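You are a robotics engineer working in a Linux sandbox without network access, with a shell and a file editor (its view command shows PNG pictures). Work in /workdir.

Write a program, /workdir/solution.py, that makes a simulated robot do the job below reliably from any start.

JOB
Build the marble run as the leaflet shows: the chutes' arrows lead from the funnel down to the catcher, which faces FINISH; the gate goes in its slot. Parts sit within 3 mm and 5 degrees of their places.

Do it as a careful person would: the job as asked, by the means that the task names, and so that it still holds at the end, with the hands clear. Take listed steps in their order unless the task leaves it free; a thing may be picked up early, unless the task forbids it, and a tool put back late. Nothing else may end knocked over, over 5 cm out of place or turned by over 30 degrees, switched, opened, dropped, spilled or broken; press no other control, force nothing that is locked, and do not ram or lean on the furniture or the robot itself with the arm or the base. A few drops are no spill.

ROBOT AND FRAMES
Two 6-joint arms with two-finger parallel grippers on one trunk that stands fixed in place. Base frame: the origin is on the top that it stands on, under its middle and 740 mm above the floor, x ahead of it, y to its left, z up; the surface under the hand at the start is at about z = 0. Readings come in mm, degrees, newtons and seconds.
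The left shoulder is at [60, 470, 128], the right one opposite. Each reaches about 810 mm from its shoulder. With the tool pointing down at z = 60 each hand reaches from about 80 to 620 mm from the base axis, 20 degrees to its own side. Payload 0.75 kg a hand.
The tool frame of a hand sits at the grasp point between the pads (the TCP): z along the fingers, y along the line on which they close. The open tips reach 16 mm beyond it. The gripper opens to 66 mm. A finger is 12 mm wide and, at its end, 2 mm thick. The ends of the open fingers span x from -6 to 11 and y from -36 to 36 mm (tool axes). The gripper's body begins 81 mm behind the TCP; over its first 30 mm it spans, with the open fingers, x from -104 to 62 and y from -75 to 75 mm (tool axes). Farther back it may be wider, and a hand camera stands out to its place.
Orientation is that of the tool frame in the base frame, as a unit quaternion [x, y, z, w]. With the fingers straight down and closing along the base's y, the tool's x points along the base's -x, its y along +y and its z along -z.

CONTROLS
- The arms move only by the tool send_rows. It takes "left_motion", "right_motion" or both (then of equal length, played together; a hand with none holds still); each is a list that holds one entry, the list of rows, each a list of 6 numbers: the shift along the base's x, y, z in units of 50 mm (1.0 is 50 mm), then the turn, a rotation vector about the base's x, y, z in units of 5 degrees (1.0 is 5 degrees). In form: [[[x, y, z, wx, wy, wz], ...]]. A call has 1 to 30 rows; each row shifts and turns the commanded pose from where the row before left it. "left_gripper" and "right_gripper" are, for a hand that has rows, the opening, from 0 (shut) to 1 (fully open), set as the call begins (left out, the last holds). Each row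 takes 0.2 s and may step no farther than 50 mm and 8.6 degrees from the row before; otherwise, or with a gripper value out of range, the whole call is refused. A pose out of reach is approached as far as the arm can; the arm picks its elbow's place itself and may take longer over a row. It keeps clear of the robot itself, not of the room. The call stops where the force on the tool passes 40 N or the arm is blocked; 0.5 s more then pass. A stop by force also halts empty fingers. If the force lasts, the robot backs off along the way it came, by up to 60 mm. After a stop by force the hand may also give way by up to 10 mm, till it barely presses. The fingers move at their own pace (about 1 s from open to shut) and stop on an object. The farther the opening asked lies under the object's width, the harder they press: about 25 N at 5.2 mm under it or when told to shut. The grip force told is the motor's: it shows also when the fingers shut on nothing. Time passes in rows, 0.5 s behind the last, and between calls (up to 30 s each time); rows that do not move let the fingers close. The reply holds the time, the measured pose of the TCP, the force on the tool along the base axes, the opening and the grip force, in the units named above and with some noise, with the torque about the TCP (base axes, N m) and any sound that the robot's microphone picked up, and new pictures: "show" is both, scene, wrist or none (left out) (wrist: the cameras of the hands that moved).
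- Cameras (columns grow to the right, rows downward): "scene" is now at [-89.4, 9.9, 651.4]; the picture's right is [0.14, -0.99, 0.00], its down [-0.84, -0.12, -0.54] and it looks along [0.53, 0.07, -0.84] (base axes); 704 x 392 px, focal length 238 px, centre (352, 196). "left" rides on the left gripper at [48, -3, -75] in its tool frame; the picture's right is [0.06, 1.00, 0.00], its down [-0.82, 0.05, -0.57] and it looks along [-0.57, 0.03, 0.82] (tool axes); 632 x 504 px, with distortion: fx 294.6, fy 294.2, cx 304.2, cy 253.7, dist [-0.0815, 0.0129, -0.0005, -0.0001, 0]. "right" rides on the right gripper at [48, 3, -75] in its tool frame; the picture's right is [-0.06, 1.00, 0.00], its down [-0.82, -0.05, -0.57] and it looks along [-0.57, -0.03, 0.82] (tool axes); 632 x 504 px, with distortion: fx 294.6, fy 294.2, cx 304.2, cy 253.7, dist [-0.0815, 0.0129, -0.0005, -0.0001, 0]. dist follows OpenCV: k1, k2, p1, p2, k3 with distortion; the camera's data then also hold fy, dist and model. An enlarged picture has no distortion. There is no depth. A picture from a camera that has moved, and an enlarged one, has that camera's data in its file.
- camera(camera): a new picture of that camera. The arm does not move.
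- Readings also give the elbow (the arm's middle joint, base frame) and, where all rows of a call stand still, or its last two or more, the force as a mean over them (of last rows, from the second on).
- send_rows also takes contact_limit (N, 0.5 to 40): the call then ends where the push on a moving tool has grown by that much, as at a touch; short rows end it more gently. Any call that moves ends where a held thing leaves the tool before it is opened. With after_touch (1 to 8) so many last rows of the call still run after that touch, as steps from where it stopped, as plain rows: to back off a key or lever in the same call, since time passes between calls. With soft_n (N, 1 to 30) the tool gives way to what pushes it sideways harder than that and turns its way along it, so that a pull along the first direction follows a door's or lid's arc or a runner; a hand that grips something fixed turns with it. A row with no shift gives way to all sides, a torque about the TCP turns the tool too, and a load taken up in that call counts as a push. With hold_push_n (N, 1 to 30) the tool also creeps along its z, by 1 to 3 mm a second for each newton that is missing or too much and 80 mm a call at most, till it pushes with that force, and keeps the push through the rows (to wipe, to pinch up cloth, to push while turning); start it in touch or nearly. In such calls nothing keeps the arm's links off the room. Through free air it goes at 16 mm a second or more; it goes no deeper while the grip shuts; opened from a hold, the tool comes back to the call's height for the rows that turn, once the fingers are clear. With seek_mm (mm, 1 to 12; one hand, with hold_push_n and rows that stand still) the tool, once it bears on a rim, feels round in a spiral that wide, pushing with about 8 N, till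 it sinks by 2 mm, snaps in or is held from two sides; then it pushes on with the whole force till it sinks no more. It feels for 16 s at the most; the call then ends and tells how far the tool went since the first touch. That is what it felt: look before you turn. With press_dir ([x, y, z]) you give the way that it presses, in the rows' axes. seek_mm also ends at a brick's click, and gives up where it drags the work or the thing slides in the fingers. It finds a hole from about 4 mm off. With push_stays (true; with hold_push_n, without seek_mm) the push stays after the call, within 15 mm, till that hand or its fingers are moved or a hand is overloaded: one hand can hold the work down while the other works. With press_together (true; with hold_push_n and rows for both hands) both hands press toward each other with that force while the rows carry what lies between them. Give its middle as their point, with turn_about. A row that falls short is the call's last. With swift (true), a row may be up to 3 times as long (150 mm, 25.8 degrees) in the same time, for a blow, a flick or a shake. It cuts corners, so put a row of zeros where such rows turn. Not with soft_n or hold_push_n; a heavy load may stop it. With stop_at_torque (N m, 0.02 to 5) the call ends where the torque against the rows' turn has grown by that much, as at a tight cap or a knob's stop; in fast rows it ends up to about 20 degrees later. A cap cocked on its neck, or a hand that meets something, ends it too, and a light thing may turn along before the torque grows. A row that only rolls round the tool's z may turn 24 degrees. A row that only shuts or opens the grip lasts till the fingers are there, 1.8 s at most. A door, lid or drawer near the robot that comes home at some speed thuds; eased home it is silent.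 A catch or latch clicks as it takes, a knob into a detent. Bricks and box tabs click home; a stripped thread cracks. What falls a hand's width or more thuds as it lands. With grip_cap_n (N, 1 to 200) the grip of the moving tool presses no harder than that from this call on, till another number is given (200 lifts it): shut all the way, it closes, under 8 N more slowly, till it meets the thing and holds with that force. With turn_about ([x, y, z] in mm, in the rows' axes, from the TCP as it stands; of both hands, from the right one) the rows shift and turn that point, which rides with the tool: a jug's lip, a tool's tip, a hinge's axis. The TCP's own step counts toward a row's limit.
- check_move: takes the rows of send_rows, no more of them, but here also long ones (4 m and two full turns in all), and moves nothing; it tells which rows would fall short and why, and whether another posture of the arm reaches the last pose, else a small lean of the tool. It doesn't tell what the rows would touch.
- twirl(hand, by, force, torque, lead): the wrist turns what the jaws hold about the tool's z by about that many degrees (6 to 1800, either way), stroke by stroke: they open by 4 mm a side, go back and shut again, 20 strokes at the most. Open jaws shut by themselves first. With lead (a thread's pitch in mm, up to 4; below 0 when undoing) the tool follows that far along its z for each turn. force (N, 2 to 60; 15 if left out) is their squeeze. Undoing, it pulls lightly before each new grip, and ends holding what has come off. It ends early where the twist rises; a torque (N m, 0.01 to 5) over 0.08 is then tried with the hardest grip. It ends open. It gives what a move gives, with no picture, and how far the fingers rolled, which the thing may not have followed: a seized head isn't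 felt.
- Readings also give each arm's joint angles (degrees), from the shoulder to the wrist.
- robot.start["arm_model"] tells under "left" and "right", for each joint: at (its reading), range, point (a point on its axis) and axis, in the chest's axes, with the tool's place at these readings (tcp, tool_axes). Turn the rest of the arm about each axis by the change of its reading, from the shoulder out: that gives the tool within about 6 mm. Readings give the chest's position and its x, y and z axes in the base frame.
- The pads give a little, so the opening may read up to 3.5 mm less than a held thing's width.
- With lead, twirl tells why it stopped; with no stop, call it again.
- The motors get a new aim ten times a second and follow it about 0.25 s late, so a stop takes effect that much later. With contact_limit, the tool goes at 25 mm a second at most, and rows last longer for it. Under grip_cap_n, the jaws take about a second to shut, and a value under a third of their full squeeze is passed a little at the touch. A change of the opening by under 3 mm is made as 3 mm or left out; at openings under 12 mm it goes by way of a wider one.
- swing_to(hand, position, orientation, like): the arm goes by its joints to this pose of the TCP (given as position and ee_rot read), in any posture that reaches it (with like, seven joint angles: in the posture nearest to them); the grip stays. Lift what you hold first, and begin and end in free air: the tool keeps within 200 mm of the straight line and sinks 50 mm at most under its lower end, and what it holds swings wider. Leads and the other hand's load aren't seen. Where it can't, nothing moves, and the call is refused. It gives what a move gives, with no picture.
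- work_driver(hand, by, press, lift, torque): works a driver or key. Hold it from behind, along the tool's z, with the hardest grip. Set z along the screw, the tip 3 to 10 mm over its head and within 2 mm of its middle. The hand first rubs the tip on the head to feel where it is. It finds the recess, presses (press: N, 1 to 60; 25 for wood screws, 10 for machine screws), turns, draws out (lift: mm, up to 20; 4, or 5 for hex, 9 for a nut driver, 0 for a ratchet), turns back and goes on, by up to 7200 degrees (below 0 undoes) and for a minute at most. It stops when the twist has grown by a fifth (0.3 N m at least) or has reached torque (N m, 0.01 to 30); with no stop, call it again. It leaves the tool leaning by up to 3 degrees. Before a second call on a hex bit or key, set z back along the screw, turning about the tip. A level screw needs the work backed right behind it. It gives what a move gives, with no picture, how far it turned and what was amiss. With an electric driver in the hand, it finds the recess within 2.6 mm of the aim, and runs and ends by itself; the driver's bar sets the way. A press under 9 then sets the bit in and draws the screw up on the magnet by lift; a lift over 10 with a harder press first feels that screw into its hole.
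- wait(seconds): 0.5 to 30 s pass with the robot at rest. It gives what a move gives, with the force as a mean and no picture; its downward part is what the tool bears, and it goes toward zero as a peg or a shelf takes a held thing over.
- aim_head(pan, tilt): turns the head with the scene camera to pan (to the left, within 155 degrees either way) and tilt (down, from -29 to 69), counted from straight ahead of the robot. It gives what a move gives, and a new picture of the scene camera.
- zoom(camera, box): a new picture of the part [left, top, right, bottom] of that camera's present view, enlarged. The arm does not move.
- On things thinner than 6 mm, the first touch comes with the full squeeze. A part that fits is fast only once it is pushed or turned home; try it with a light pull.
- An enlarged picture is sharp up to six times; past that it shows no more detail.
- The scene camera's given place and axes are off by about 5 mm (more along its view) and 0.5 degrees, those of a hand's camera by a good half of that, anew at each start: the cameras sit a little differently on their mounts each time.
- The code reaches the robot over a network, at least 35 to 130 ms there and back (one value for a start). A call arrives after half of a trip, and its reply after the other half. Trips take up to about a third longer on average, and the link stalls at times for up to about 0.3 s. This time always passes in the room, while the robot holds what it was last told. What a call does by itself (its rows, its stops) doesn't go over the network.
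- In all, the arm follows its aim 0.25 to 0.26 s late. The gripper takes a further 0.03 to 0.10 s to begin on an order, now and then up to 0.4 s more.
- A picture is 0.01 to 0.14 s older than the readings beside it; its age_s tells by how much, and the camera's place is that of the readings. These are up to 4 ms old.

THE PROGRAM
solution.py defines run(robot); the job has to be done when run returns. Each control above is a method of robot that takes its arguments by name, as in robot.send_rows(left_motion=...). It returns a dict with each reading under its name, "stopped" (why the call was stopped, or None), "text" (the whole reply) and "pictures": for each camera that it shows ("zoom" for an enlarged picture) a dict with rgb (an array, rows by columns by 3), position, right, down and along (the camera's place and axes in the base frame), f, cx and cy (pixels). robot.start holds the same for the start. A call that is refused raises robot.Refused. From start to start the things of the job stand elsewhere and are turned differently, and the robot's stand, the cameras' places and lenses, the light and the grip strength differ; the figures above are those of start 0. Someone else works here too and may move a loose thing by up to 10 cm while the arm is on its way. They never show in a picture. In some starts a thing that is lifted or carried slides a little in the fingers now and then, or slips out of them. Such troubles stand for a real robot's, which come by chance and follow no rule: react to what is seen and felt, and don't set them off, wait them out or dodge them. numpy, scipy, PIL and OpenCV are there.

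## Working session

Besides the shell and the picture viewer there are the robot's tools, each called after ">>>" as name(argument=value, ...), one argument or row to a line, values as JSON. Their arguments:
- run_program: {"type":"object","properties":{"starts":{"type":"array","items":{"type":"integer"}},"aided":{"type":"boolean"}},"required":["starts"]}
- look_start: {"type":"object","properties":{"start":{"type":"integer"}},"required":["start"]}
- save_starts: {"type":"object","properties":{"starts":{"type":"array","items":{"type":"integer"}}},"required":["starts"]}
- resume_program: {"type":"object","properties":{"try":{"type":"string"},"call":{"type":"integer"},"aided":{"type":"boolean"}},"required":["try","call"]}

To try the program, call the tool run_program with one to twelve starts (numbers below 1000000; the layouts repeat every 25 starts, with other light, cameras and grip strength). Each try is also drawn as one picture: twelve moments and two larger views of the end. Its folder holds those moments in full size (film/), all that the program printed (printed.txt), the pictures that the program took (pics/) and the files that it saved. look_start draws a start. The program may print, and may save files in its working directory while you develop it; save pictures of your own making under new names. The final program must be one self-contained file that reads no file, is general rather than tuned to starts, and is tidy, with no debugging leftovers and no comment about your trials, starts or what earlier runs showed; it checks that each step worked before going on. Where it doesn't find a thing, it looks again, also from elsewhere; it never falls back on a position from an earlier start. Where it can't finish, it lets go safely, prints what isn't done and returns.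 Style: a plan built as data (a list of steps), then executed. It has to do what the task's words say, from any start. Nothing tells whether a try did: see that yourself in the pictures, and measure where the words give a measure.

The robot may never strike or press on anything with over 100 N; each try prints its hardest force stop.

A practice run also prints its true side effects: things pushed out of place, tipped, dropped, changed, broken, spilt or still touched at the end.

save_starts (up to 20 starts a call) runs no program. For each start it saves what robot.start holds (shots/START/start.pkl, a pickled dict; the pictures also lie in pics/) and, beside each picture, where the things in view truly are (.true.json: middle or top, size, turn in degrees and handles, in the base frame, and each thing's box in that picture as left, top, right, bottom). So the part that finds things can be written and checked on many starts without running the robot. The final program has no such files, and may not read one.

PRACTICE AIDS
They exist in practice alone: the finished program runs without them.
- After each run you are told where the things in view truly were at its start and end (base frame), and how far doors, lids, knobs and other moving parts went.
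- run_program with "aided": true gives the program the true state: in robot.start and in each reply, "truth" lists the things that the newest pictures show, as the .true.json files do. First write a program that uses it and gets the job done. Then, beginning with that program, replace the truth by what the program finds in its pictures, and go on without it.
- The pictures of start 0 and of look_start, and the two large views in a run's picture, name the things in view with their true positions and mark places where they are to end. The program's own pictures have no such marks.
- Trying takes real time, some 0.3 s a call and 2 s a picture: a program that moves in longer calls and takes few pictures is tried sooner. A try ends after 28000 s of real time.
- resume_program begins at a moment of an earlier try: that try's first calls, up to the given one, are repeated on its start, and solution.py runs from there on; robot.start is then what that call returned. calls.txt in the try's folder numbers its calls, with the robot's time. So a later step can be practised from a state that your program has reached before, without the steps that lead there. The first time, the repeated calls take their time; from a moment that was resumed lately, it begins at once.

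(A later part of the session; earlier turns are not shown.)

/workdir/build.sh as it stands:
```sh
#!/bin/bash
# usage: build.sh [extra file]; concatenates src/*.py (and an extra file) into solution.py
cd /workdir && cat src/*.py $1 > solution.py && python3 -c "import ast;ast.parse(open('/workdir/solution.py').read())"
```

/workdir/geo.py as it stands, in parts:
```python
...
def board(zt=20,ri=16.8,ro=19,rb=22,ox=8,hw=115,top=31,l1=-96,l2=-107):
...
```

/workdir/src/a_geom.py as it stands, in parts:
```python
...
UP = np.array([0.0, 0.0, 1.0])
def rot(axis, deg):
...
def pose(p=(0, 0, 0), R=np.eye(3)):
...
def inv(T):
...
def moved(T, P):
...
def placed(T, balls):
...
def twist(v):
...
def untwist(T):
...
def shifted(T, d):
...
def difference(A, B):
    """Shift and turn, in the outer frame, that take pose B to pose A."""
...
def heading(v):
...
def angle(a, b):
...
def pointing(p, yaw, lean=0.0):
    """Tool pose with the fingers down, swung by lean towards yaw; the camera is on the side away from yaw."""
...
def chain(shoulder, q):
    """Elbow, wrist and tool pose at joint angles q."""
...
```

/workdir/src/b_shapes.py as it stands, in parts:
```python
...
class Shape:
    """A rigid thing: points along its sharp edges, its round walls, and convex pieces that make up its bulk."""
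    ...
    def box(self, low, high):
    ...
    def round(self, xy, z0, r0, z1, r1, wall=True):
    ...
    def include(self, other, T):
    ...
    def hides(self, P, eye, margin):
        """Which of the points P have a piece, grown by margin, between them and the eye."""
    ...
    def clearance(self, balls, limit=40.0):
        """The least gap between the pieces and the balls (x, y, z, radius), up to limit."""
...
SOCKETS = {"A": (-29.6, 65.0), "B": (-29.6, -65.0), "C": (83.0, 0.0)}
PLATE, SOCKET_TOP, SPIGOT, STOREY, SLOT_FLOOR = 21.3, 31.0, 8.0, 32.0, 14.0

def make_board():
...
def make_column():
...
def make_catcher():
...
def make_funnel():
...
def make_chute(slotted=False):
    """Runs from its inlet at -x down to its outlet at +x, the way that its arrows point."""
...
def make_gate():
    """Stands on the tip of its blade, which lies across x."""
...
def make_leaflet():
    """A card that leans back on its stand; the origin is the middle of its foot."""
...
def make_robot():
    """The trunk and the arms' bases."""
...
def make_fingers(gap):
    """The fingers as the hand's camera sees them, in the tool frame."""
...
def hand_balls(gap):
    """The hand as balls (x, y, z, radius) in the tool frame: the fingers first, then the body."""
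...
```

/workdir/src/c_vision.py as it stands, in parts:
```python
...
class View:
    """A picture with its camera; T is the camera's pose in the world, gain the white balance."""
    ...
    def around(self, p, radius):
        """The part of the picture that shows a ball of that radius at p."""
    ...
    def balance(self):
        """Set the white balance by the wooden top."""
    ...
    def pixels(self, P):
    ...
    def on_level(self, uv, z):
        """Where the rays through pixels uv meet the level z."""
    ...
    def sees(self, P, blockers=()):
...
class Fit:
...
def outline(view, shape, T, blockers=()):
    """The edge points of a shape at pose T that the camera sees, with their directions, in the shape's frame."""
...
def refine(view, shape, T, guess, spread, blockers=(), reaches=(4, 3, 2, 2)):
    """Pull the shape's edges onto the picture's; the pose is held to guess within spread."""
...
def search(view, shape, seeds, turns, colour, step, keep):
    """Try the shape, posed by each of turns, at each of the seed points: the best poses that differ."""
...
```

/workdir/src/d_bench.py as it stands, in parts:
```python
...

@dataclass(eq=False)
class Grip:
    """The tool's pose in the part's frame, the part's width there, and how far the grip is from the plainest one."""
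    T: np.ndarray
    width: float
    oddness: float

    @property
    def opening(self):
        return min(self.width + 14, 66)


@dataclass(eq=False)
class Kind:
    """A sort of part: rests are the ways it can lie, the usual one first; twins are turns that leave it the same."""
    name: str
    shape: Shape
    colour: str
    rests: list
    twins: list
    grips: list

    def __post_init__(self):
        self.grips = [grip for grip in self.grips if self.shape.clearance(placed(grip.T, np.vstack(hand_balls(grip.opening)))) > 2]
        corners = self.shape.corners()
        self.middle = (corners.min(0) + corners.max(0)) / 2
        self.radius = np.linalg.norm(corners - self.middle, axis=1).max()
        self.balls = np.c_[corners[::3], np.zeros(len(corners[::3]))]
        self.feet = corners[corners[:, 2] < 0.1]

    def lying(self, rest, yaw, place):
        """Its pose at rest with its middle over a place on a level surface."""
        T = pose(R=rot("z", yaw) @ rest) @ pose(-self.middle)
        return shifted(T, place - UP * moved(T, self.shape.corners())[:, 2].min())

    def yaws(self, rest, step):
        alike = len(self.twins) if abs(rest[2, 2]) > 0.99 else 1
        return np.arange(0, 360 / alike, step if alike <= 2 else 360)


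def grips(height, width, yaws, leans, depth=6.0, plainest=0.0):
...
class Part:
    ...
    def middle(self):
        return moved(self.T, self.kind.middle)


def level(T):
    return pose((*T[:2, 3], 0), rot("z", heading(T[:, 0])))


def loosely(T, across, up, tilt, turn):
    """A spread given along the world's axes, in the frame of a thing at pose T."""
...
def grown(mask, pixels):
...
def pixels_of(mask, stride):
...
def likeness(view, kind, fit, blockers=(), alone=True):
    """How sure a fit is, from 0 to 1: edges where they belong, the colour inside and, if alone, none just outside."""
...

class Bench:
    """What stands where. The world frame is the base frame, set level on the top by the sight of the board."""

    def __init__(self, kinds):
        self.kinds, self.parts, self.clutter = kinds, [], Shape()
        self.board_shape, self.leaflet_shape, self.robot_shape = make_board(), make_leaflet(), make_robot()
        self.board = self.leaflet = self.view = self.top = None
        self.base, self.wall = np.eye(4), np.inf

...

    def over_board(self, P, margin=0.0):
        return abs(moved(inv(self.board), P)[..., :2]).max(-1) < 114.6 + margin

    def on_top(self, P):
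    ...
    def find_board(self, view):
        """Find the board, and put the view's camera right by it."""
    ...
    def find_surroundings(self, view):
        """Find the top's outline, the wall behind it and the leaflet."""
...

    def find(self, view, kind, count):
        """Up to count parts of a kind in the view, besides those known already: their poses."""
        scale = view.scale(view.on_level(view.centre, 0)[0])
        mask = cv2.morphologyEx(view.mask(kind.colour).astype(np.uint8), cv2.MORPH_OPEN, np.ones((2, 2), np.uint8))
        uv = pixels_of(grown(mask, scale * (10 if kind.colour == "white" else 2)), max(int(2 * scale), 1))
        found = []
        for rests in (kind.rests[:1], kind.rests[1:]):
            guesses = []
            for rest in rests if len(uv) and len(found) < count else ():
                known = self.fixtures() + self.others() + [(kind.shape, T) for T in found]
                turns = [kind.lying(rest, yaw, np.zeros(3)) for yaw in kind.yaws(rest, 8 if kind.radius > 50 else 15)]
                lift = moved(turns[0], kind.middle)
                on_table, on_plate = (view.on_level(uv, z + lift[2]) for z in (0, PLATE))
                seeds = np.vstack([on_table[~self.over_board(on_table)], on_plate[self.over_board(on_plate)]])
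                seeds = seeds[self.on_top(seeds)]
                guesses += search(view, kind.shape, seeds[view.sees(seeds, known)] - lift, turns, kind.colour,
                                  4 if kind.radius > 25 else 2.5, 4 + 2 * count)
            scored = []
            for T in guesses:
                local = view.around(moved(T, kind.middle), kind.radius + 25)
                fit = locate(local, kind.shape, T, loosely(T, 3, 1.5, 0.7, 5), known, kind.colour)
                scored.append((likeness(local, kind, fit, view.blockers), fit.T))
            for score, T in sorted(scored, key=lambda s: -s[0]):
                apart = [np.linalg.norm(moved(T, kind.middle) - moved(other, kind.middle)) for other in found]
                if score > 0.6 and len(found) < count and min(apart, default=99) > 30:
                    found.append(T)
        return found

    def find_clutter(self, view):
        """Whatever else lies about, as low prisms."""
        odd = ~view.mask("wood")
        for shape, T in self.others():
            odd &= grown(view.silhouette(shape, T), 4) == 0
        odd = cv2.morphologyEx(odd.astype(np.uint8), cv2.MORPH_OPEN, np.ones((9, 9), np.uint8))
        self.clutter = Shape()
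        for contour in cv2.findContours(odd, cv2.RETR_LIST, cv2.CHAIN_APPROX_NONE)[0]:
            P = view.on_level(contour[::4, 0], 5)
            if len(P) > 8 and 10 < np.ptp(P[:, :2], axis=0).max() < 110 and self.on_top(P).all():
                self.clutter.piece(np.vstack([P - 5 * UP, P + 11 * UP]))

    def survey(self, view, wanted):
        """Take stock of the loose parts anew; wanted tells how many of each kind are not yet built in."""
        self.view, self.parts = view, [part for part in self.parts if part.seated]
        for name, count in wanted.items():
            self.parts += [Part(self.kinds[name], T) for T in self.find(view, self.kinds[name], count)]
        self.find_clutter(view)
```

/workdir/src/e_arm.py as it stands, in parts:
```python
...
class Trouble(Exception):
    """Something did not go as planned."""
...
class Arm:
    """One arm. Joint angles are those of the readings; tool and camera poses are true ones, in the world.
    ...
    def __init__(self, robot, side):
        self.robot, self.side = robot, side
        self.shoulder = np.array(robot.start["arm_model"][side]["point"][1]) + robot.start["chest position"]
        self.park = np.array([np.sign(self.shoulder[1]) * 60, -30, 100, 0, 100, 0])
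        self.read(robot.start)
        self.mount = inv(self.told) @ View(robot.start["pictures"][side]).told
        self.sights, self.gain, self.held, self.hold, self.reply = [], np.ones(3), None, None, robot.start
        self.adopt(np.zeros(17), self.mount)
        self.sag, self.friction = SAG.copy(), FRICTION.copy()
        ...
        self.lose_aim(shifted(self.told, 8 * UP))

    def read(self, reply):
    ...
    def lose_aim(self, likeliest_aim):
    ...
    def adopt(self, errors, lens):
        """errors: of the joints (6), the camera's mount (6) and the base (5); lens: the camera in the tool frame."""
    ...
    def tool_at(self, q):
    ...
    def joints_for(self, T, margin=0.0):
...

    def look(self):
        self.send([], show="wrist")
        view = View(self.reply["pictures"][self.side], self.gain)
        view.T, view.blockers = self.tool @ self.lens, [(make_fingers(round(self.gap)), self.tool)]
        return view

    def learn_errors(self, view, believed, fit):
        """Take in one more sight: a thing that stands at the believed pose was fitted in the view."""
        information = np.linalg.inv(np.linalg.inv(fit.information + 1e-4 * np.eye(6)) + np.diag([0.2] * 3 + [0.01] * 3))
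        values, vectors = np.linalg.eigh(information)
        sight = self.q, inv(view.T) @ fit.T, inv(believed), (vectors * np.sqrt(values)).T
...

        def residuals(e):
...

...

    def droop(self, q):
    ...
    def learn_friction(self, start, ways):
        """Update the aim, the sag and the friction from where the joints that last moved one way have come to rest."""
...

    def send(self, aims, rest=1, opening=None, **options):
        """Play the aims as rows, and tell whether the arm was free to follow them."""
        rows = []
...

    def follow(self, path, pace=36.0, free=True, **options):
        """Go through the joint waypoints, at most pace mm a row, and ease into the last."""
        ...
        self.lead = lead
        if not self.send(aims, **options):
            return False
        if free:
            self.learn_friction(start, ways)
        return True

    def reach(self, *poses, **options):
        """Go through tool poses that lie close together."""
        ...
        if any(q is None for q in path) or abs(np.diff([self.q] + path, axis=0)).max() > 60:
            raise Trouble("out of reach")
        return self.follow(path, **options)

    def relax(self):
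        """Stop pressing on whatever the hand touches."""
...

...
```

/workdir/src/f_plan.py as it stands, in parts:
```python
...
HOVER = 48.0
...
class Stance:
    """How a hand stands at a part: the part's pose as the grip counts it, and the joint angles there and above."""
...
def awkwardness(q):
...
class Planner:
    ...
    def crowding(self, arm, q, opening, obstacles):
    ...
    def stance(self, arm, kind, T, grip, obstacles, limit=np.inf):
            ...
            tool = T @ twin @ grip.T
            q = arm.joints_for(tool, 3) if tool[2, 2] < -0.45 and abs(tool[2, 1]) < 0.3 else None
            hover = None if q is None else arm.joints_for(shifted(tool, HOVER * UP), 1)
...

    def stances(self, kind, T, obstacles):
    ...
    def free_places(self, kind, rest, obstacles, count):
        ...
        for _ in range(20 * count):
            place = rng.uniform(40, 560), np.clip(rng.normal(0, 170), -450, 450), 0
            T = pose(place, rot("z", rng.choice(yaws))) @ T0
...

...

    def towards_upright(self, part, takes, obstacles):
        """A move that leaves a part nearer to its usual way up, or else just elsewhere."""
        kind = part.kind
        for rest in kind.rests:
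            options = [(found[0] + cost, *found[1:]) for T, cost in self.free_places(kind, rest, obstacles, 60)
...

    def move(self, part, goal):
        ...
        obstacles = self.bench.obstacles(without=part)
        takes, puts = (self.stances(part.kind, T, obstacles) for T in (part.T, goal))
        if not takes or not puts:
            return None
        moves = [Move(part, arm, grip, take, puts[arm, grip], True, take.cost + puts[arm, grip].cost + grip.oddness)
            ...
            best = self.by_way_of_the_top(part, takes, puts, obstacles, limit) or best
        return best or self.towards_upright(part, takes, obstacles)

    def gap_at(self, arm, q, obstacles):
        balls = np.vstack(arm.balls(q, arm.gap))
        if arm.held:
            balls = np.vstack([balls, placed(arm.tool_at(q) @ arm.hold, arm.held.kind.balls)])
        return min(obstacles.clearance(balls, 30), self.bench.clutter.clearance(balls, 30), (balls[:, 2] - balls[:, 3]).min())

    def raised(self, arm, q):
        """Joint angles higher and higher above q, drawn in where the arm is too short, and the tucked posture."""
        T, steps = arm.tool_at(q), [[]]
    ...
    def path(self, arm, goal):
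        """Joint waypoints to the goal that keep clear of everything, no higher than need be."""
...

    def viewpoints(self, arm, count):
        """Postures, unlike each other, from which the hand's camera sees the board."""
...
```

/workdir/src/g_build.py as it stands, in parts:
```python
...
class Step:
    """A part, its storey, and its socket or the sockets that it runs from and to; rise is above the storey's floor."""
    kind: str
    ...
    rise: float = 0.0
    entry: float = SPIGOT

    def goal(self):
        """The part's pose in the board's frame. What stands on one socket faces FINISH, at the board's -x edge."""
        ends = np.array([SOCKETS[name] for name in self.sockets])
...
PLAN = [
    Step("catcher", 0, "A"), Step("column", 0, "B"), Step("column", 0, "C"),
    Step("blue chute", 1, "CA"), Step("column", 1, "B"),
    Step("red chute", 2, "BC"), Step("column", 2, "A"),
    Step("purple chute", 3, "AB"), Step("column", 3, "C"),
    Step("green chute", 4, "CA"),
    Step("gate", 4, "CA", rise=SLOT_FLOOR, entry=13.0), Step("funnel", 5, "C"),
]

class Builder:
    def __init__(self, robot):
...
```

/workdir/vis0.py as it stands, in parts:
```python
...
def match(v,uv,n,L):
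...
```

View /workdir/pics/m1.png

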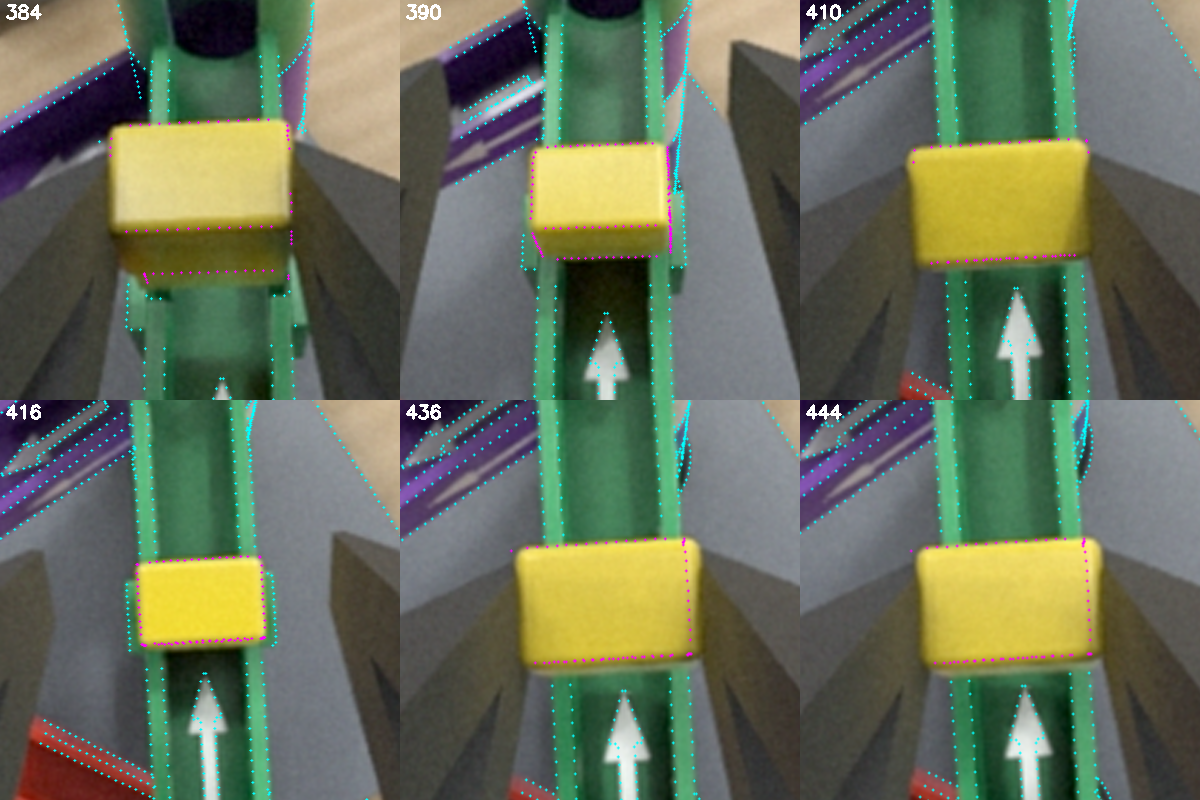

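```bash
cd /workdir; python3 - <<'E'
def sub(p,*pairs):
    s=open(p).read()
    for a,b in pairs:
        assert s.count(a)==1,(p,a,s.count(a))
        s=s.replace(a,b)
    open(p,'w').write(s)
open('ed.py','w').write('''def sub(p,*pairs):
    p=p if '.' in p else __import__('glob').glob(f'/workdir/src/{p}_*.py')[0]
    s=open(p).read()
    for a,b in pairs:
        assert s.count(a)==1,(p,a,s.count(a))
        s=s.replace(a,b)
    open(p,'w').write(s)
def between(p,a,b,new):
    p=p if '.' in p else __import__('glob').glob(f'/workdir/src/{p}_*.py')[0]
    s=open(p).read();i=s.index(a);j=s.index(b,i) if b else len(s)
    open(p,'w').write(s[:i]+new+s[j:])
''')
from ed import sub,between
between('d','@dataclass(eq=False)\nclass Grip','@dataclass(eq=False)\nclass Part','''@dataclass(eq=False)
class Grip:
    """The tool's pose in the part's frame, the part's width there, and how far the grip is from the plainest one.

    A grip that is not firm serves only to turn a part over.
    """
    T: np.ndarray
    width: float
    oddness: float = 0.0
    firm: bool = True

    @property
    def opening(self):
        return min(self.width + 14, 66)

    def squared(self, hold):
        """A part's pose in the tool frame, less the shifts and turns that the pads leave no room for."""
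        return twist(untwist(hold @ self.T) * [1, 0, 1, 0, 1, 0]) @ inv(self.T)


@dataclass(eq=False)
class Kind:
    """A sort of part: rests are the ways it can lie, the usual one first; twins are turns that leave it the same."""
    name: str
    shape: Shape
    colour: str
    rests: list
    twins: list
    grips: list

    def __post_init__(self):
        self.grips = [grip for grip in self.grips
                      if self.shape.clearance(placed(grip.T, np.vstack(hand_balls(grip.opening)))) > 2]
        corners = self.shape.corners()
        self.middle = (corners.min(0) + corners.max(0)) / 2
        self.radius = np.linalg.norm(corners - self.middle, axis=1).max()
        self.balls = np.c_[corners[::3], np.zeros(len(corners[::3]))]
        self.feet = corners[corners[:, 2] < 0.1]

    def lying(self, rest, yaw, place):
        """Its pose at rest with its middle over a place on a level surface."""
        T = pose(R=rot("z", yaw) @ rest) @ pose(-self.middle)
        return shifted(T, place - UP * moved(T, self.shape.corners())[:, 2].min())

    def yaws(self, rest, step):
        alike = len(self.twins) if abs(rest[2, 2]) > 0.99 else 1
        return np.arange(0, 360 / alike, step if alike <= 2 else 360)


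def grips(point, width, yaws, leans, depth=6.0, plainest=0.0, firm=True):
    """Grips on a point of the part, which comes to lie depth beyond the TCP."""
    return [Grip(pointing(point, yaw, lean) @ pose((-3.5, 0, -depth)), width, ((lean - plainest) / 30) ** 2 * firm, firm)
            for yaw in yaws for lean in leans]


def both_ways(*angles):
    return [sign * a for a in angles for sign in (1, -1)]


def make_kinds():
    upright, over = np.eye(3), rot("y", 180)
    same, round_about = [np.eye(4)], [pose(R=rot("z", yaw)) for yaw in range(0, 360, 15)]
    leans, from_below = [0, *both_ways(10, 20, 30, 40, 50)], both_ways(130, 135, 140)

    def on_a_side(roll=0.0):
        return [rot("x", side * 90) @ rot("z", -side * roll) for side in (1, -1)]

    def lengthwise(x, trough):
        """Grips on the cup or the spigot at x; the trough leaves the cup towards the sign of trough."""
        return (grips((x - 0.9 * trough, 0, 33), 36.2, (90, -90), both_ways(40, 45, 50), firm=False)
                + grips((x, 0, 2), 29.2, (90, -90), from_below, depth=13, firm=False))

    kinds = [
        Kind("funnel", make_funnel(), "yellow", [upright, rot("y", 55), rot("y", 88), over], round_about,
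             grips((0, 0, 25), 56.8, [0], leans) + grips((0, 0, 25), 56.8, [0], from_below, depth=9, firm=False)),
        Kind("catcher", make_catcher(), "teal", [upright, *on_a_side(8.6), over], same,
             grips((0, 0, 24), 38, [a + b for a in (0, 180) for b in range(-45, 46, 15)], leans) + lengthwise(0, 1)),
        Kind("column", make_column(), "white", [upright, rot("y", 90), over], round_about,
             grips((0, 0, 24), 38, [0], leans + [-60]) + grips((0, 0, 24), 38, [0], from_below, firm=False)),
        Kind("gate", make_gate(), "yellow", [rot("y", 90), rot("x", 90), over], [np.eye(4), pose(R=rot("z", 180))],
             [grip for yaw, width in ((0, 21), (90, 14))
              for grip in grips((0, 0, 26), width, [yaw], (-50, -55, -60, -65, -70), depth=13.5, plainest=-62)
              + grips((0, 0, 26), width, [yaw], both_ways(75, 90, 105, 135), depth=13.5, firm=False)])]
    for colour in ("blue", "red", "purple", "green"):
        slotted = colour == "green"
        kinds.append(Kind(colour + " chute", make_chute(slotted), colour, [upright, *on_a_side(), over], same,
                          grips((0, 0, 16.5), 27.8 if slotted else 22, (0, 180), leans) + lengthwise(65, -1)))
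    return {kind.name: kind for kind in kinds}


''')
between('d','class Bench:','    def over_board','''def sight(view, kind, guesses, blockers=()):
    """The best fit of a part near one of the guesses (pose, spread), with its likeness as the match."""
    best = Fit(None)
    for T, spread in guesses:
        local = view.around(moved(T, kind.middle), kind.radius + 3 * max(spread[:3]) + 6)
        fit = locate(local, kind.shape, T, np.array(spread), blockers, kind.colour)
        fit.match = likeness(local, kind, fit, [*view.blockers, *blockers], alone=False)
        if fit.match > best.match + 0.02:
            best = fit
        if best.match > 0.8:
            break
    return best


class Bench:
    """What stands where. The world frame is the base frame, set level on the top by the sight of the board."""

    def __init__(self, kinds):
        self.kinds, self.parts, self.clutter = kinds, [], Shape()
        self.board_shape, self.leaflet_shape, self.robot_shape = make_board(), make_leaflet(), make_robot()
        self.board = self.leaflet = self.view = self.top = None
        self.base, self.wall, self.vacated = np.eye(4), np.inf, []

    def fixtures(self):
        return [(self.robot_shape, self.base)] + [(self.leaflet_shape, self.leaflet)] * (self.leaflet is not None)

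    def loose(self, name=None):
        return [part for part in self.parts if not part.seated and name in (None, part.kind.name)]

    def structure(self, parts=None):
        """Those parts, or else the board with all that is built on it, in the board's frame."""
        shape = Shape()
        if not parts:
            shape.include(self.board_shape, np.eye(4))
        for part in parts or [part for part in self.parts if part.seated]:
            shape.include(part.kind.shape, inv(self.board) @ part.T)
        return shape

    def others(self, *without):
        return [(part.kind.shape, part.T) for part in self.parts if part not in without]

    def obstacles(self, without=None):
        shape = Shape()
        for other, T in self.fixtures() + [(self.board_shape, self.board)] + self.others(without):
            shape.include(other, T)
        shape.box((min(self.wall, 900), -1500, 0), (1500, 1500, 1000))
        return shape

    def forget(self, part):
        """Note that a part is no longer where it was."""
        self.parts.remove(part)
        self.vacated.append(part)

''')
between('d','    def find(self, view','    def find_clutter','''    def guesses(self, view, kind, rest, count, known):
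        """Poses in which parts that lie that way, on the top or on the board, may be in the view."""
        scale = view.scale(view.on_level(view.centre, 0)[0])
        mask = cv2.morphologyEx(view.mask(kind.colour).astype(np.uint8), cv2.MORPH_OPEN, np.ones((2, 2), np.uint8))
        uv = pixels_of(grown(mask, scale * (10 if kind.colour == "white" else 2)), max(int(2 * scale), 1))
        if not len(uv):
            return []
        turns = [kind.lying(rest, yaw, np.zeros(3)) for yaw in kind.yaws(rest, 8 if kind.radius > 50 else 15)]
        lift = moved(turns[0], kind.middle)
        on_table, on_plate = (view.on_level(uv, z + lift[2]) for z in (0, PLATE))
        seeds = np.vstack([on_table[~self.over_board(on_table)], on_plate[self.over_board(on_plate)]])
        seeds = seeds[self.on_top(seeds)]
        return search(view, kind.shape, seeds[view.sees(seeds, known)] - lift, turns, kind.colour,
                      4 if kind.radius > 25 else 2.5, 4 + 2 * count)

    def find(self, view, kind, count, hints=(), doubted=()):
        """Add up to count parts of a kind from the view; hints are poses to try too, doubted are places to pass over."""
        found = []
        for rests in (kind.rests[:1], kind.rests[1:]):
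            if len(found) < count:
                known = self.fixtures() + self.others()
                guesses = [(T, loosely(T, 3, 1.5, 0.7, 5)) for rest in rests
                           for T in self.guesses(view, kind, rest, count, known)]
                guesses += [(T, np.array([6, 6, 5, 8, 8, 8])) for T in hints]
                scored = []
                for T, spread in guesses:
                    local = view.around(moved(T, kind.middle), kind.radius + 25)
                    fit = locate(local, kind.shape, T, spread, known, kind.colour)
                    scored.append((likeness(local, kind, fit, [*view.blockers, *known]), Part(kind, fit.T)))
                for score, part in sorted(scored, key=lambda s: -s[0]):
                    if score > 0.65 and len(found) < count and part.apart_from([*self.parts, *doubted]):
                        found.append(part)
                        self.parts.append(part)
        return found

''')
between('d','    def survey(self',None,'''    def unseen_places(self):
        """Places on the top that something hides from the scene camera."""
        P = np.array(list(itertools.product(range(-140, 700, 40), range(-720, 721, 40), [4.0])))
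        P[self.over_board(P), 2] += PLATE
        P = P[self.on_top(P)]
        u, v = np.clip(np.rint(self.view.pixels(P)), 0, self.view.size - 1).astype(int).T
        hidden = ~self.view.mask("wood")[v, u] | ~self.view.sees(P)
        return P[hidden]
''')
sub('d',('''        return moved(self.T, self.kind.middle)

''','''        return moved(self.T, self.kind.middle)

    def apart_from(self, others):
        return all(np.linalg.norm(self.middle - other.middle) > 22 for other in others if other.kind is self.kind)

'''))

sub('e',('self.sights, self.gain, self.held, self.hold, self.reply = [], np.ones(3), None, None, robot.start',
 'self.sights, self.gain, self.picture = [], np.ones(3), None\n        self.held = self.grip = self.hold = None'))
between('e','    def look(self)','    def learn_errors','''    def look(self):
        """The view of the hand's camera: that of the last move, if it was asked for there, or else a new one."""
        if self.picture is None:
            self.send([], show="wrist")
        view = View(self.picture, self.gain)
        view.T = self.tool @ self.lens
        view.blockers = [(make_fingers(round(self.gap + 4 * bool(self.held))), self.tool)]
        return view

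''')
between('e','    def send(self','    def follow','''    def send(self, aims, rest=1, opening=None, show="none"):
        """Play the aims as rows, and then so many rows of rest."""
        rows = []
        for aim in aims:
            d = difference(aim, self.aim)
            n = int(max(np.linalg.norm(d[:3]) / 49, np.linalg.norm(d[3:]) / 8.4)) + 1
            rows += [(d / n / [50, 50, 50, 5, 5, 5]).tolist()] * n
            self.aim = aim
        rows += [[0.0] * 6] * rest
        options = {} if opening is None else {self.side + "_gripper": float(np.clip(opening / 66, 0, 1))}
        while rows:
            options[self.side + "_motion"], rows = [rows[:30]], rows[30:]
            try:
                reply = self.robot.send_rows(show="none" if rows else show, **options)
                self.read(reply)
                self.picture = reply["pictures"].get(self.side)
                why = reply["stopped"] or next((key for key in reply if "out of reach" in key), None)
            except self.robot.Refused as refusal:
                why = str(refusal)
            if why:
                self.lose_aim(shifted(self.told, 4 * UP))
                raise Trouble(f"the {self.side} arm was stopped: {why}")

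''')
sub('e',('pace=36.0','pace=44.0'),('''        if not self.send(aims, **options):
            return False
        if free:
            self.learn_friction(start, ways)
        return True
''','''        self.send(aims, **options)
        if free:
            self.learn_friction(start, ways)
'''),('return self.follow(path, **options)','self.follow(path, **options)'),('raise Trouble("out of reach")','raise Trouble(f"the {self.side} hand cannot get there")'))
between('e','    def relax(self',None,'''    def rise(self, height, **options):
        """Go straight up, as far as the arm can."""
        for share in (1, 0.7, 0.4):
            if self.joints_for(shifted(self.tool, share * height * UP)) is not None:
                return self.reach(shifted(self.tool, share * height * UP), pace=14, **options)

    def relax(self, **options):
        """Stop pressing on whatever the hand touches."""
        self.lead = np.zeros(6)
        self.send([chain(self.shoulder, self.q + self.droop(self.q))[2]], **options)

    def set_fingers(self, opening, **options):
        self.send([], rest=3, opening=opening, **options)
        if opening > 0 and abs(self.gap - opening) > 3:
            self.send([], rest=5, opening=opening, **options)

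    def holds(self):
        return self.held is not None and self.gap > max(self.grip.width - 12, 8)
''')

sub('f',('tool[2, 2] < -0.45','tool[2, 2] < -0.3'),
('''        takes, puts = (self.stances(part.kind, T, obstacles) for T in (part.T, goal))
''','''        takes, puts = (self.stances(part.kind, T, obstacles) for T in (part.T, goal))
        puts = {(arm, grip): stance for (arm, grip), stance in puts.items() if grip.firm}
'''),
('''    def towards_upright(self, part, takes, obstacles):
        """A move that leaves a part nearer to its usual way up, or else just elsewhere."""
        kind = part.kind
''','''    def aside(self, part, takes=None):
        """A move that leaves a part nearer to its usual way up, or else just elsewhere."""
        kind, obstacles = part.kind, self.bench.obstacles(without=part)
        takes = takes or self.stances(kind, part.T, obstacles)
'''),('self.towards_upright(part, takes, obstacles)','self.aside(part, takes)'),
('np.clip(rng.normal(0, 170), -450, 450)','np.clip(rng.normal(0, 170), -340, 340)'))
between('f','    def gap_at','    def raised','''    def gap_at(self, arm, q, obstacles):
        """The room around an arm, allowing for what it holds to slide down, and for a loose part to be anywhere."""
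        balls = np.vstack(arm.balls(q, arm.gap))
        load = placed(arm.tool_at(q) @ arm.hold, arm.held.kind.balls) if arm.held else balls[:0]
        floor = min((balls[:, 2] - balls[:, 3]).min(), load[:, 2].min(initial=np.inf)) - 25
        return min(obstacles.clearance(np.vstack([balls, load, load - [0, 0, 18, 0]]), 30), floor)

''')
between('f','    def viewpoints',None,'''    def viewpoints(self, arm, target, count):
        """Up to count postures from which the hand's camera sees the target from a short way off."""
        rng, obstacles, found = np.random.default_rng(0), self.bench.obstacles(), []
        for _ in range(16 * count if np.linalg.norm(target - arm.shoulder) < 750 else 0):
            R = (rot("z", heading(target - arm.shoulder)) @ rot("x", rng.uniform(-22, 22))
                 @ pointing(target, 0, rng.uniform(-10, 40))[:3, :3] @ rot("z", rng.uniform(-140, 140)))
            eye = target - R @ [-0.4, 0, 0.92] * rng.uniform(200, 280)
            q = arm.joints_for(pose(eye - R @ arm.lens[:3, 3], R), 8)
            if (q is not None and q[2] > 40 and arm.tool_at(q)[2, 3] > 130 and len(found) < count
                    and not obstacles.hides(target[None], eye, 0)[0] and self.gap_at(arm, q, obstacles) >= 30):
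                found.append(q)
        return sorted(found, key=awkwardness)

    def varied_viewpoints(self, arm, target, count):
        """Viewpoints that are as unlike each other as may be."""
        found = self.viewpoints(arm, target, 150)
        chosen = found[:1]
        while len(chosen) < min(count, len(found)):
            chosen.append(max(found, key=lambda q: min(np.linalg.norm((q - c) * [2, 1, 1, 1, 1, 0.5]) for c in chosen)))
        return chosen[:1] + sorted(chosen[1:], key=lambda q: q[5])
''')

between('g','class Builder',None,'''def supports(step):
    """The steps whose parts this step's part stands on."""
    earlier = [other for other in PLAN[:PLAN.index(step)] if not other.rise]
    return {[other for other in earlier if socket in other.sockets][-1] for socket in step.sockets if step.storey}


class Builder:
    def __init__(self, robot):
        self.robot, self.bench = robot, Bench(make_kinds())
        self.arms = [Arm(robot, side) for side in ("left", "right")]
        self.planner, self.done = Planner(self.bench, self.arms), {}

    def pending(self):
        return [step for step in PLAN if step not in self.done]

    # ---- getting about

    def travel(self, arm, goal, **options):
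        """Take an arm to a posture, with the other arm out of its way."""
        for other in self.arms:
            if other is not arm and other.q[0] * other.park[0] < -200:
                other.follow(self.planner.path(other, other.park * [0, 1, 1, 1, 1, 1]))
        arm.follow(self.planner.path(arm, goal), **options)

    def park(self):
        """Swing both arms out of the scene camera's view."""
        for arm in self.arms:
            if abs(arm.q - arm.park).max() > 4 and self.bench.board is None:
                arm.follow([np.r_[arm.q[0], arm.park[1:5], arm.q[5]], arm.park])
            elif abs(arm.q - arm.park).max() > 4:
                arm.follow(self.planner.path(arm, arm.park))

    # ---- taking stock

    def scene(self, pan, tilt):
        """A sharp picture of the whole view of the scene camera, put together from enlarged tiles."""
        height, width = self.robot.aim_head(pan=pan, tilt=tilt)["pictures"]["scene"]["rgb"].shape[:2]
        w, h = width // 4, height // 4
        tiles = [[self.robot.zoom(camera="scene", box=[i * w, j * h, (i + 1) * w, (j + 1) * h])["pictures"]["zoom"]
                  for i in range(4)] for j in range(4)]
        view = View({**tiles[0][0], "rgb": np.vstack([np.hstack([tile["rgb"] for tile in row]) for row in tiles])})
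        view.balance()
        return view

    def missing(self):
        """How many parts of each kind are neither built in nor known to lie somewhere."""
        names = [step.kind for step in self.pending()]
        counts = {name: names.count(name) - len(self.bench.loose(name)) for name in self.bench.kinds}
        return {name: count for name, count in counts.items() if count > 0}

    def find_missing(self, view, doubted=()):
        for name, count in self.missing().items():
            places = [self.bench.board @ step.goal() for step in self.pending()
                      if step.kind == name and self.done and supports(step) <= set(self.done)]
            self.bench.find(view, self.bench.kinds[name], count, places, doubted)

    def check_built(self, view):
        """Strike out the steps whose parts are seen to be gone."""
        for step in reversed(PLAN):
            part = self.done.get(step)
            if part and not any(step in supports(other) for other in self.done):
                fit = sight(view, part.kind, [(part.T, (2, 2, 2, 1, 1, 2))], self.bench.others(part))
                if fit.count > 40 and fit.match < 0.35:
                    self.bench.parts.remove(self.done.pop(step))

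    def survey(self):
        """Take stock anew with the scene camera. Parts that it cannot see are taken to be where they last were."""
        bench = self.bench
        self.park()
        for pan, tilt in ((0, 60), (-15, 52), (15, 66)):
            bench.view = self.scene(pan, tilt)
            if bench.find_board(bench.view):
                break
        else:
            raise Trouble("the board is not to be seen")
        if bench.leaflet is None:
            bench.find_surroundings(bench.view)
        before, bench.parts = bench.loose(), list(self.done.values())
        self.check_built(bench.view)
        self.find_missing(bench.view, bench.vacated)
        for part in before:
            if part.kind.name in self.missing() and part.apart_from(bench.parts):
                bench.parts.append(part)
        bench.find_clutter(bench.view)

    def look_about(self):
        """Search with the hands' cameras, where a part was last and where the scene camera does not see."""
        bench = self.bench
        lost = [part.middle for part in bench.vacated if part.kind.name in self.missing()][-1:]
        places = bench.unseen_places()
        places = places[np.argsort(np.linalg.norm(places - (lost or [bench.board[:3, 3]])[0], axis=1))]
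        places, looks = np.vstack([*[(*p[:2], PLATE + 12) for p in lost], places]), 0
        while self.missing() and len(places) and looks < 20:
            target, places = places[0], places[1:]
            options = [(arm, q) for arm in self.arms for q in self.planner.viewpoints(arm, target, 6)[:1]]
            if options:
                arm, q = min(options, key=lambda option: awkwardness(option[1]))
                self.travel(arm, q, opening=66, show="wrist")
                view, looks = arm.look(), looks + 1
                self.find_missing(view)
                central = np.linalg.norm(view.pixels(places) - view.centre, axis=1) < 0.7 * view.f[0]
                places = places[~(central & view.sees(places, bench.fixtures() + bench.others()))]

    def calibrate(self, arm):
        """Learn, from sights of the board and of the fingers, where the hand truly is for given readings."""
        bench, spread = self.bench, np.array([22, 22, 8, 3, 3, 3])
        for q in self.planner.varied_viewpoints(arm, bench.board[:3, 3] + (PLATE + 1) * UP, 7):
            self.travel(arm, q, opening=66, show="wrist")
            view = arm.look()
            if not arm.sights:
                view.balance()
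                arm.gain = view.gain
            fit = Fit(bench.board)
            for shrink in (1, 0.5, 0.25):
                if fit.match < 0.8:
                    closer = locate(view, bench.board_shape, fit.T, shrink * spread / (1 + len(arm.sights)), bench.others())
                    fit = max(fit, closer, key=lambda f: f.match)
            if fit.match > 0.6:
                arm.learn_errors(view, bench.board, fit)
        if len(arm.sights) < 4:
            raise Trouble(f"the {arm.side} camera does not find the board")
        for opening, spread in ((66, 3), (36, 1.5)):
            if opening < 66:
                arm.set_fingers(opening, show="wrist")
            view = arm.look()
            view.blockers = []
            fit = locate(view, make_fingers(round(arm.gap, 1)), arm.tool, spread * np.array([1, 1, 1, 0.1, 0.1, 0.1]))
            if fit.match > 0.6:
                arm.adopt(arm.errors, inv(fit.T) @ view.T)

    # ---- close looks

    def sight_loose(self, view, part, T, first):
        """The pose of a loose part near T, or None. A first sight also settles which way a chute's arrow points."""
        spreads = [loosely(T, 5, 1.5, 0.5, 3), loosely(T, 8, 4, 4, 8)] if first else [loosely(T, 1.5, 1.5, 0.5, 1.5)]
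        ways = [T, T @ pose(R=rot("z", 180))] if first and "chute" in part.kind.name else [T]
        fit = max((sight(view, part.kind, [(way, spread) for spread in spreads], self.bench.others(part)) for way in ways),
                  key=lambda fit: fit.match)
        return fit.T if fit.match > 0.55 else None

    def sight_held(self, arm, view):
        """See how the part sits in the fingers now."""
        if not arm.holds():
            raise Trouble(f"the {arm.held.kind.name} is not in the fingers")
        square, last = arm.tool @ arm.grip.squared(arm.hold), arm.tool @ arm.hold
        R = np.square(arm.hold[:3, :3].T)
        guesses = [(T, np.sqrt(np.r_[R @ np.square(shift), R @ np.square(turn)])) for T, shift, turn in (
            (square, (1, 0.4, 1), (0.5, 1.5, 0.5)), (last, (2, 1, 2), (3, 3, 3)),
            (shifted(square, -8 * UP), (6, 1, 6), (3, 8, 3)), (shifted(last, -12 * UP), (9, 2, 9), (8, 16, 8)))]
        fit = sight(view, arm.held.kind, guesses)
        if fit.match < 0.55:
            raise Trouble(f"the {arm.held.kind.name} sits askew in the fingers")
        arm.hold = inv(arm.tool) @ fit.T
        return fit.T

    def sight_place(self, view, move, step, T):
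        """The place for a move's part, which is now at pose T, as the view shows the marble run."""
        bench, part = self.bench, move.part
        blockers = [(part.kind.shape, T)] + [(other.kind.shape, other.T) for other in bench.loose() if other is not part]
        for spread in (1, 3):
            fit = locate(view, bench.structure(), bench.board, spread * np.array([1.5, 1.5, 1.5, 0.3, 0.3, 0.3]), blockers)
            if fit.match > 0.6 and fit.count > 40:
                below = [self.done[other] for other in supports(step)]
                if below:
                    fit = refine(view, bench.structure(below), fit.T, fit.T, np.array([0.5, 0.5, 0.3, 0.1, 0.1, 0.2]),
                                 bench.others(part, *below) + blockers[:1], reaches=(2, 2))
                return fit.T @ inv(bench.board) @ move.put.T
        raise Trouble("the marble run is not as it was")

    # ---- handling

    def take(self, move):
        """Pick a part up; tells False where it lies otherwise than the move was planned for."""
        arm, part, grip, T = move.arm, move.part, move.grip, move.take.T
        self.travel(arm, move.take.hover, opening=grip.opening, show="wrist")
        for turn in range(5):
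            view = arm.look()
            T = self.sight_loose(view, part, T, first=not turn)
            if T is None:
                self.bench.forget(part)
                if turn or not self.bench.find(view, part.kind, 1):
                    raise Trouble(f"the {part.kind.name} is not where it was")
                return False
            part.T = T
            if not turn and np.linalg.norm(difference(T, move.take.T)) > 14:
                return False
            if turn and np.linalg.norm(difference(arm.tool, T @ grip.T)[:3]) < 1.8 + 0.4 * turn:
                break
            heights = (0,) if turn else (HOVER - 12, 0)
            arm.reach(*[shifted(T @ grip.T, height * UP) for height in heights], pace=12, show="wrist")
        arm.set_fingers(0)
        arm.held, arm.grip, arm.hold = part, grip, grip.squared(inv(arm.tool) @ T)
        arm.rise(HOVER - 6)
        if not arm.holds():
            raise Trouble(f"the {part.kind.name} is not in the fingers")
        return True

    def let_go(self, arm, **options):
        arm.held.T, arm.held = arm.tool @ arm.hold, None
        arm.set_fingers(arm.grip.opening)
        arm.rise(HOVER - 6, **options)

    def set_down(self, arm, stance, look=True):
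        self.travel(arm, stance.hover, show="wrist" if look else "none")
        if look:
            self.sight_held(arm, arm.look())
        tool = stance.T @ inv(arm.hold)
        arm.reach(shifted(tool, 14 * UP), pace=12)
        arm.reach(shifted(tool, -4 * UP), pace=5, free=False)
        arm.relax()
        self.let_go(arm)

    def line_up(self, move, step, aside):
        """Bring the held part just over its place, or so far aside of it; returns the tool's pose to seat it."""
        arm, kind = move.arm, move.part.kind
        obstacles = self.bench.obstacles(without=move.part)
        for turn in range(9):
            view = arm.look()
            T = self.sight_held(arm, view)
            place = self.sight_place(view, move, step, T) @ pose((aside, 0, 0))
            tool, miss = place @ inv(arm.hold), moved(T, kind.feet) - moved(place, kind.feet)
            if np.linalg.norm(miss[:, :2], axis=1).max() < step.play + 0.1 * turn and miss[:, 2].max() < step.entry + 9:
                break
            q = arm.joints_for(tool)
            if q is None or self.planner.crowding(arm, q, arm.gap, obstacles) == np.inf:
                raise Trouble(f"the {kind.name} has slid too far in the fingers")
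            heights = (step.entry + 18, step.entry + 5) if miss[:, 2].min() > step.entry + 22 else (step.entry + 4.5,)
            arm.reach(*[shifted(tool, height * UP) for height in heights], pace=10, show="wrist")
        return tool

    def press_home(self, move, step, tool):
        """Lower the held part into its place, harder if it sticks on the way, and tell whether it got there."""
        arm, feet = move.arm, move.part.kind.feet
        for heights in ((step.entry - 3, -5), (-14,)):
            arm.reach(*[shifted(tool, height * UP) for height in heights], pace=4, free=False)
            arm.relax(show="wrist")
            view = arm.look()
            T = self.sight_held(arm, view)
            place = self.sight_place(view, move, step, T)
            miss, tool = moved(T, feet) - moved(place, feet), place @ inv(arm.hold)
            if np.linalg.norm(miss[:, :2], axis=1).max() > 3.5 or miss[:, 2].min() > step.entry - 2:
                break
            if miss[:, 2].max() < step.slack:
                return True
        arm.reach(shifted(arm.tool, (step.entry + 8) * UP), pace=8, show="wrist")
        return False

    def seat(self, move, step):
        """Put the held part in its place, let go, and see that it stays there."""
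        arm, part = move.arm, move.part
        self.travel(arm, move.put.hover, show="wrist")
        if not any(self.press_home(move, step, self.line_up(move, step, aside)) for aside in (0, 1.2, -1.2, 2.4, -2.4)):
            raise Trouble(f"the {step.kind} does not go in")
        self.let_go(arm, show="wrist")
        view = arm.look()
        place = self.sight_place(view, move, step, part.T)
        fit = sight(view, part.kind, [(place, (0.7, 0.7, 1.5, 1, 1, 1)), (place, (3, 3, 4, 5, 5, 5))], self.bench.others(part))
        if fit.match < 0.5:
            self.bench.parts.remove(part)
            raise Trouble(f"the {step.kind} has not stayed in its place")
        off = untwist(inv(place) @ fit.T)
        if np.linalg.norm(off[:2]) < 2.2 and off[2] < step.slack + 0.5 and np.linalg.norm(off[3:]) < 4:
            part.T, part.seated, self.done[step] = move.put.T, True, part
        else:
            part.T = fit.T

    # ---- carrying the plan out

    def next_move(self, step):
        """The move that best furthers a step: of its part, or else of a part that is in the way."""
        bench = self.bench
        parts = bench.loose(step.kind)
        goals = [bench.board @ other.goal() for other in self.pending() if other.kind == step.kind]

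        def strain(part, T):
            shoulder = min((arm.shoulder for arm in self.arms), key=lambda p: np.linalg.norm(p - part.middle))
            return np.linalg.norm((T[:3, 3] - shoulder)[:2]) ** 3

        def total_strain(part):
            rest = [other for other in parts if other is not part]
            return min(sum(map(strain, (part, *order), goals)) for order in itertools.permutations(rest))

        best = None
        for part in sorted(parts, key=lambda part: (not bench.over_board(part.middle, 10), total_strain(part))):
            move = self.planner.move(part, goals[0])
            if move and (best is None or move.cost < best.cost - 5):
                best = move
            if best and (best.cost < 6 or bench.over_board(best.part.middle, 10)):
                break
        near = [other for other in bench.loose() if other not in parts and (bench.over_board(other.middle, 10) or any(
            np.linalg.norm(other.middle - part.middle) < other.kind.radius + part.kind.radius + 30 for part in parts))]
        for other in near:
            best = best or self.planner.aside(other)
        if best is None:
            raise Trouble(f"there is no {step.kind} within reach")
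        return best

    def advance(self, step):
        """Make one move towards a step."""
        move = self.next_move(step)
        stance = move.take
        try:
            if self.take(move):
                stance = move.put
                if move.final:
                    self.seat(move, step)
                else:
                    self.set_down(move.arm, move.put)
        except Trouble:
            self.planner.failures.append((move.arm, stance.T @ move.grip.T))
            raise

    def free_hands(self):
        """Set down what is still held, and draw the hands up from wherever they were stopped."""
        for arm in self.arms:
            if arm.held and not arm.holds():
                arm.held.T = arm.tool @ arm.hold
                self.bench.parts.remove(arm.held)
                self.bench.vacated.append(Part(arm.held.kind, shifted(arm.held.T, 100 * UP)))
                arm.held = None
            if arm.tool[2, 3] < 260 and abs(arm.q[1:5] - arm.park[1:5]).max() > 4:
                arm.rise(30)
            if arm.held:
                grip = Grip(inv(arm.hold), arm.grip.width)
                move = self.planner.aside(arm.held, {(arm, grip): Stance(arm.tool @ arm.hold, arm.q, arm.q, 0)})
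                if move is None:
                    raise Trouble(f"there is no room to set the {arm.held.kind.name} down")
                self.set_down(arm, move.put, look=False)

    def take_stock(self):
        """Get to know where everything is, and where the hands truly are."""
        self.free_hands()
        self.survey()
        for arm in self.arms:
            if len(arm.sights) < 4:
                self.calibrate(arm)
        self.bench.base = pose(np.mean([arm.base[:3, 3] for arm in self.arms], axis=0))
        self.look_about()
        self.bench.vacated = []

    def build(self):
        """Work through the plan, and take stock at the start, after each trouble and at the end."""
        troubles, sure = 0, False
        for _ in range(5 * len(PLAN)):
            try:
                if not sure or not self.pending():
                    self.take_stock()
                    sure = True
                if not self.pending():
                    return
                self.advance(self.pending()[0])
            except Trouble as trouble:
                print("Trouble:", trouble)
                troubles, sure = troubles + 1, False
                if troubles > 10:
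                    return

    def finish(self):
        """Leave the hands empty and clear."""
        for _ in range(3):
            try:
                self.free_hands()
                return self.park()
            except Trouble as trouble:
                print("Trouble:", trouble)


def run(robot):
    builder = Builder(robot)
    builder.build()
    builder.finish()
    for step in builder.pending():
        print("Not done:", step)
    if not builder.pending():
        print("The marble run is built.")
''')
sub('g',('''    """A part, its storey, and its socket or the sockets that it runs from and to; rise is above the storey's floor."""''',
'''    """A part, its storey, and its socket or the sockets that it runs from and to.

    In mm: rise is its height over the storey's floor and entry how deep it goes in; it has to be within play of
    its place before it is lowered, and to end no more than slack above it.
    """'''),('''    entry: float = SPIGOT
''','''    entry: float = SPIGOT
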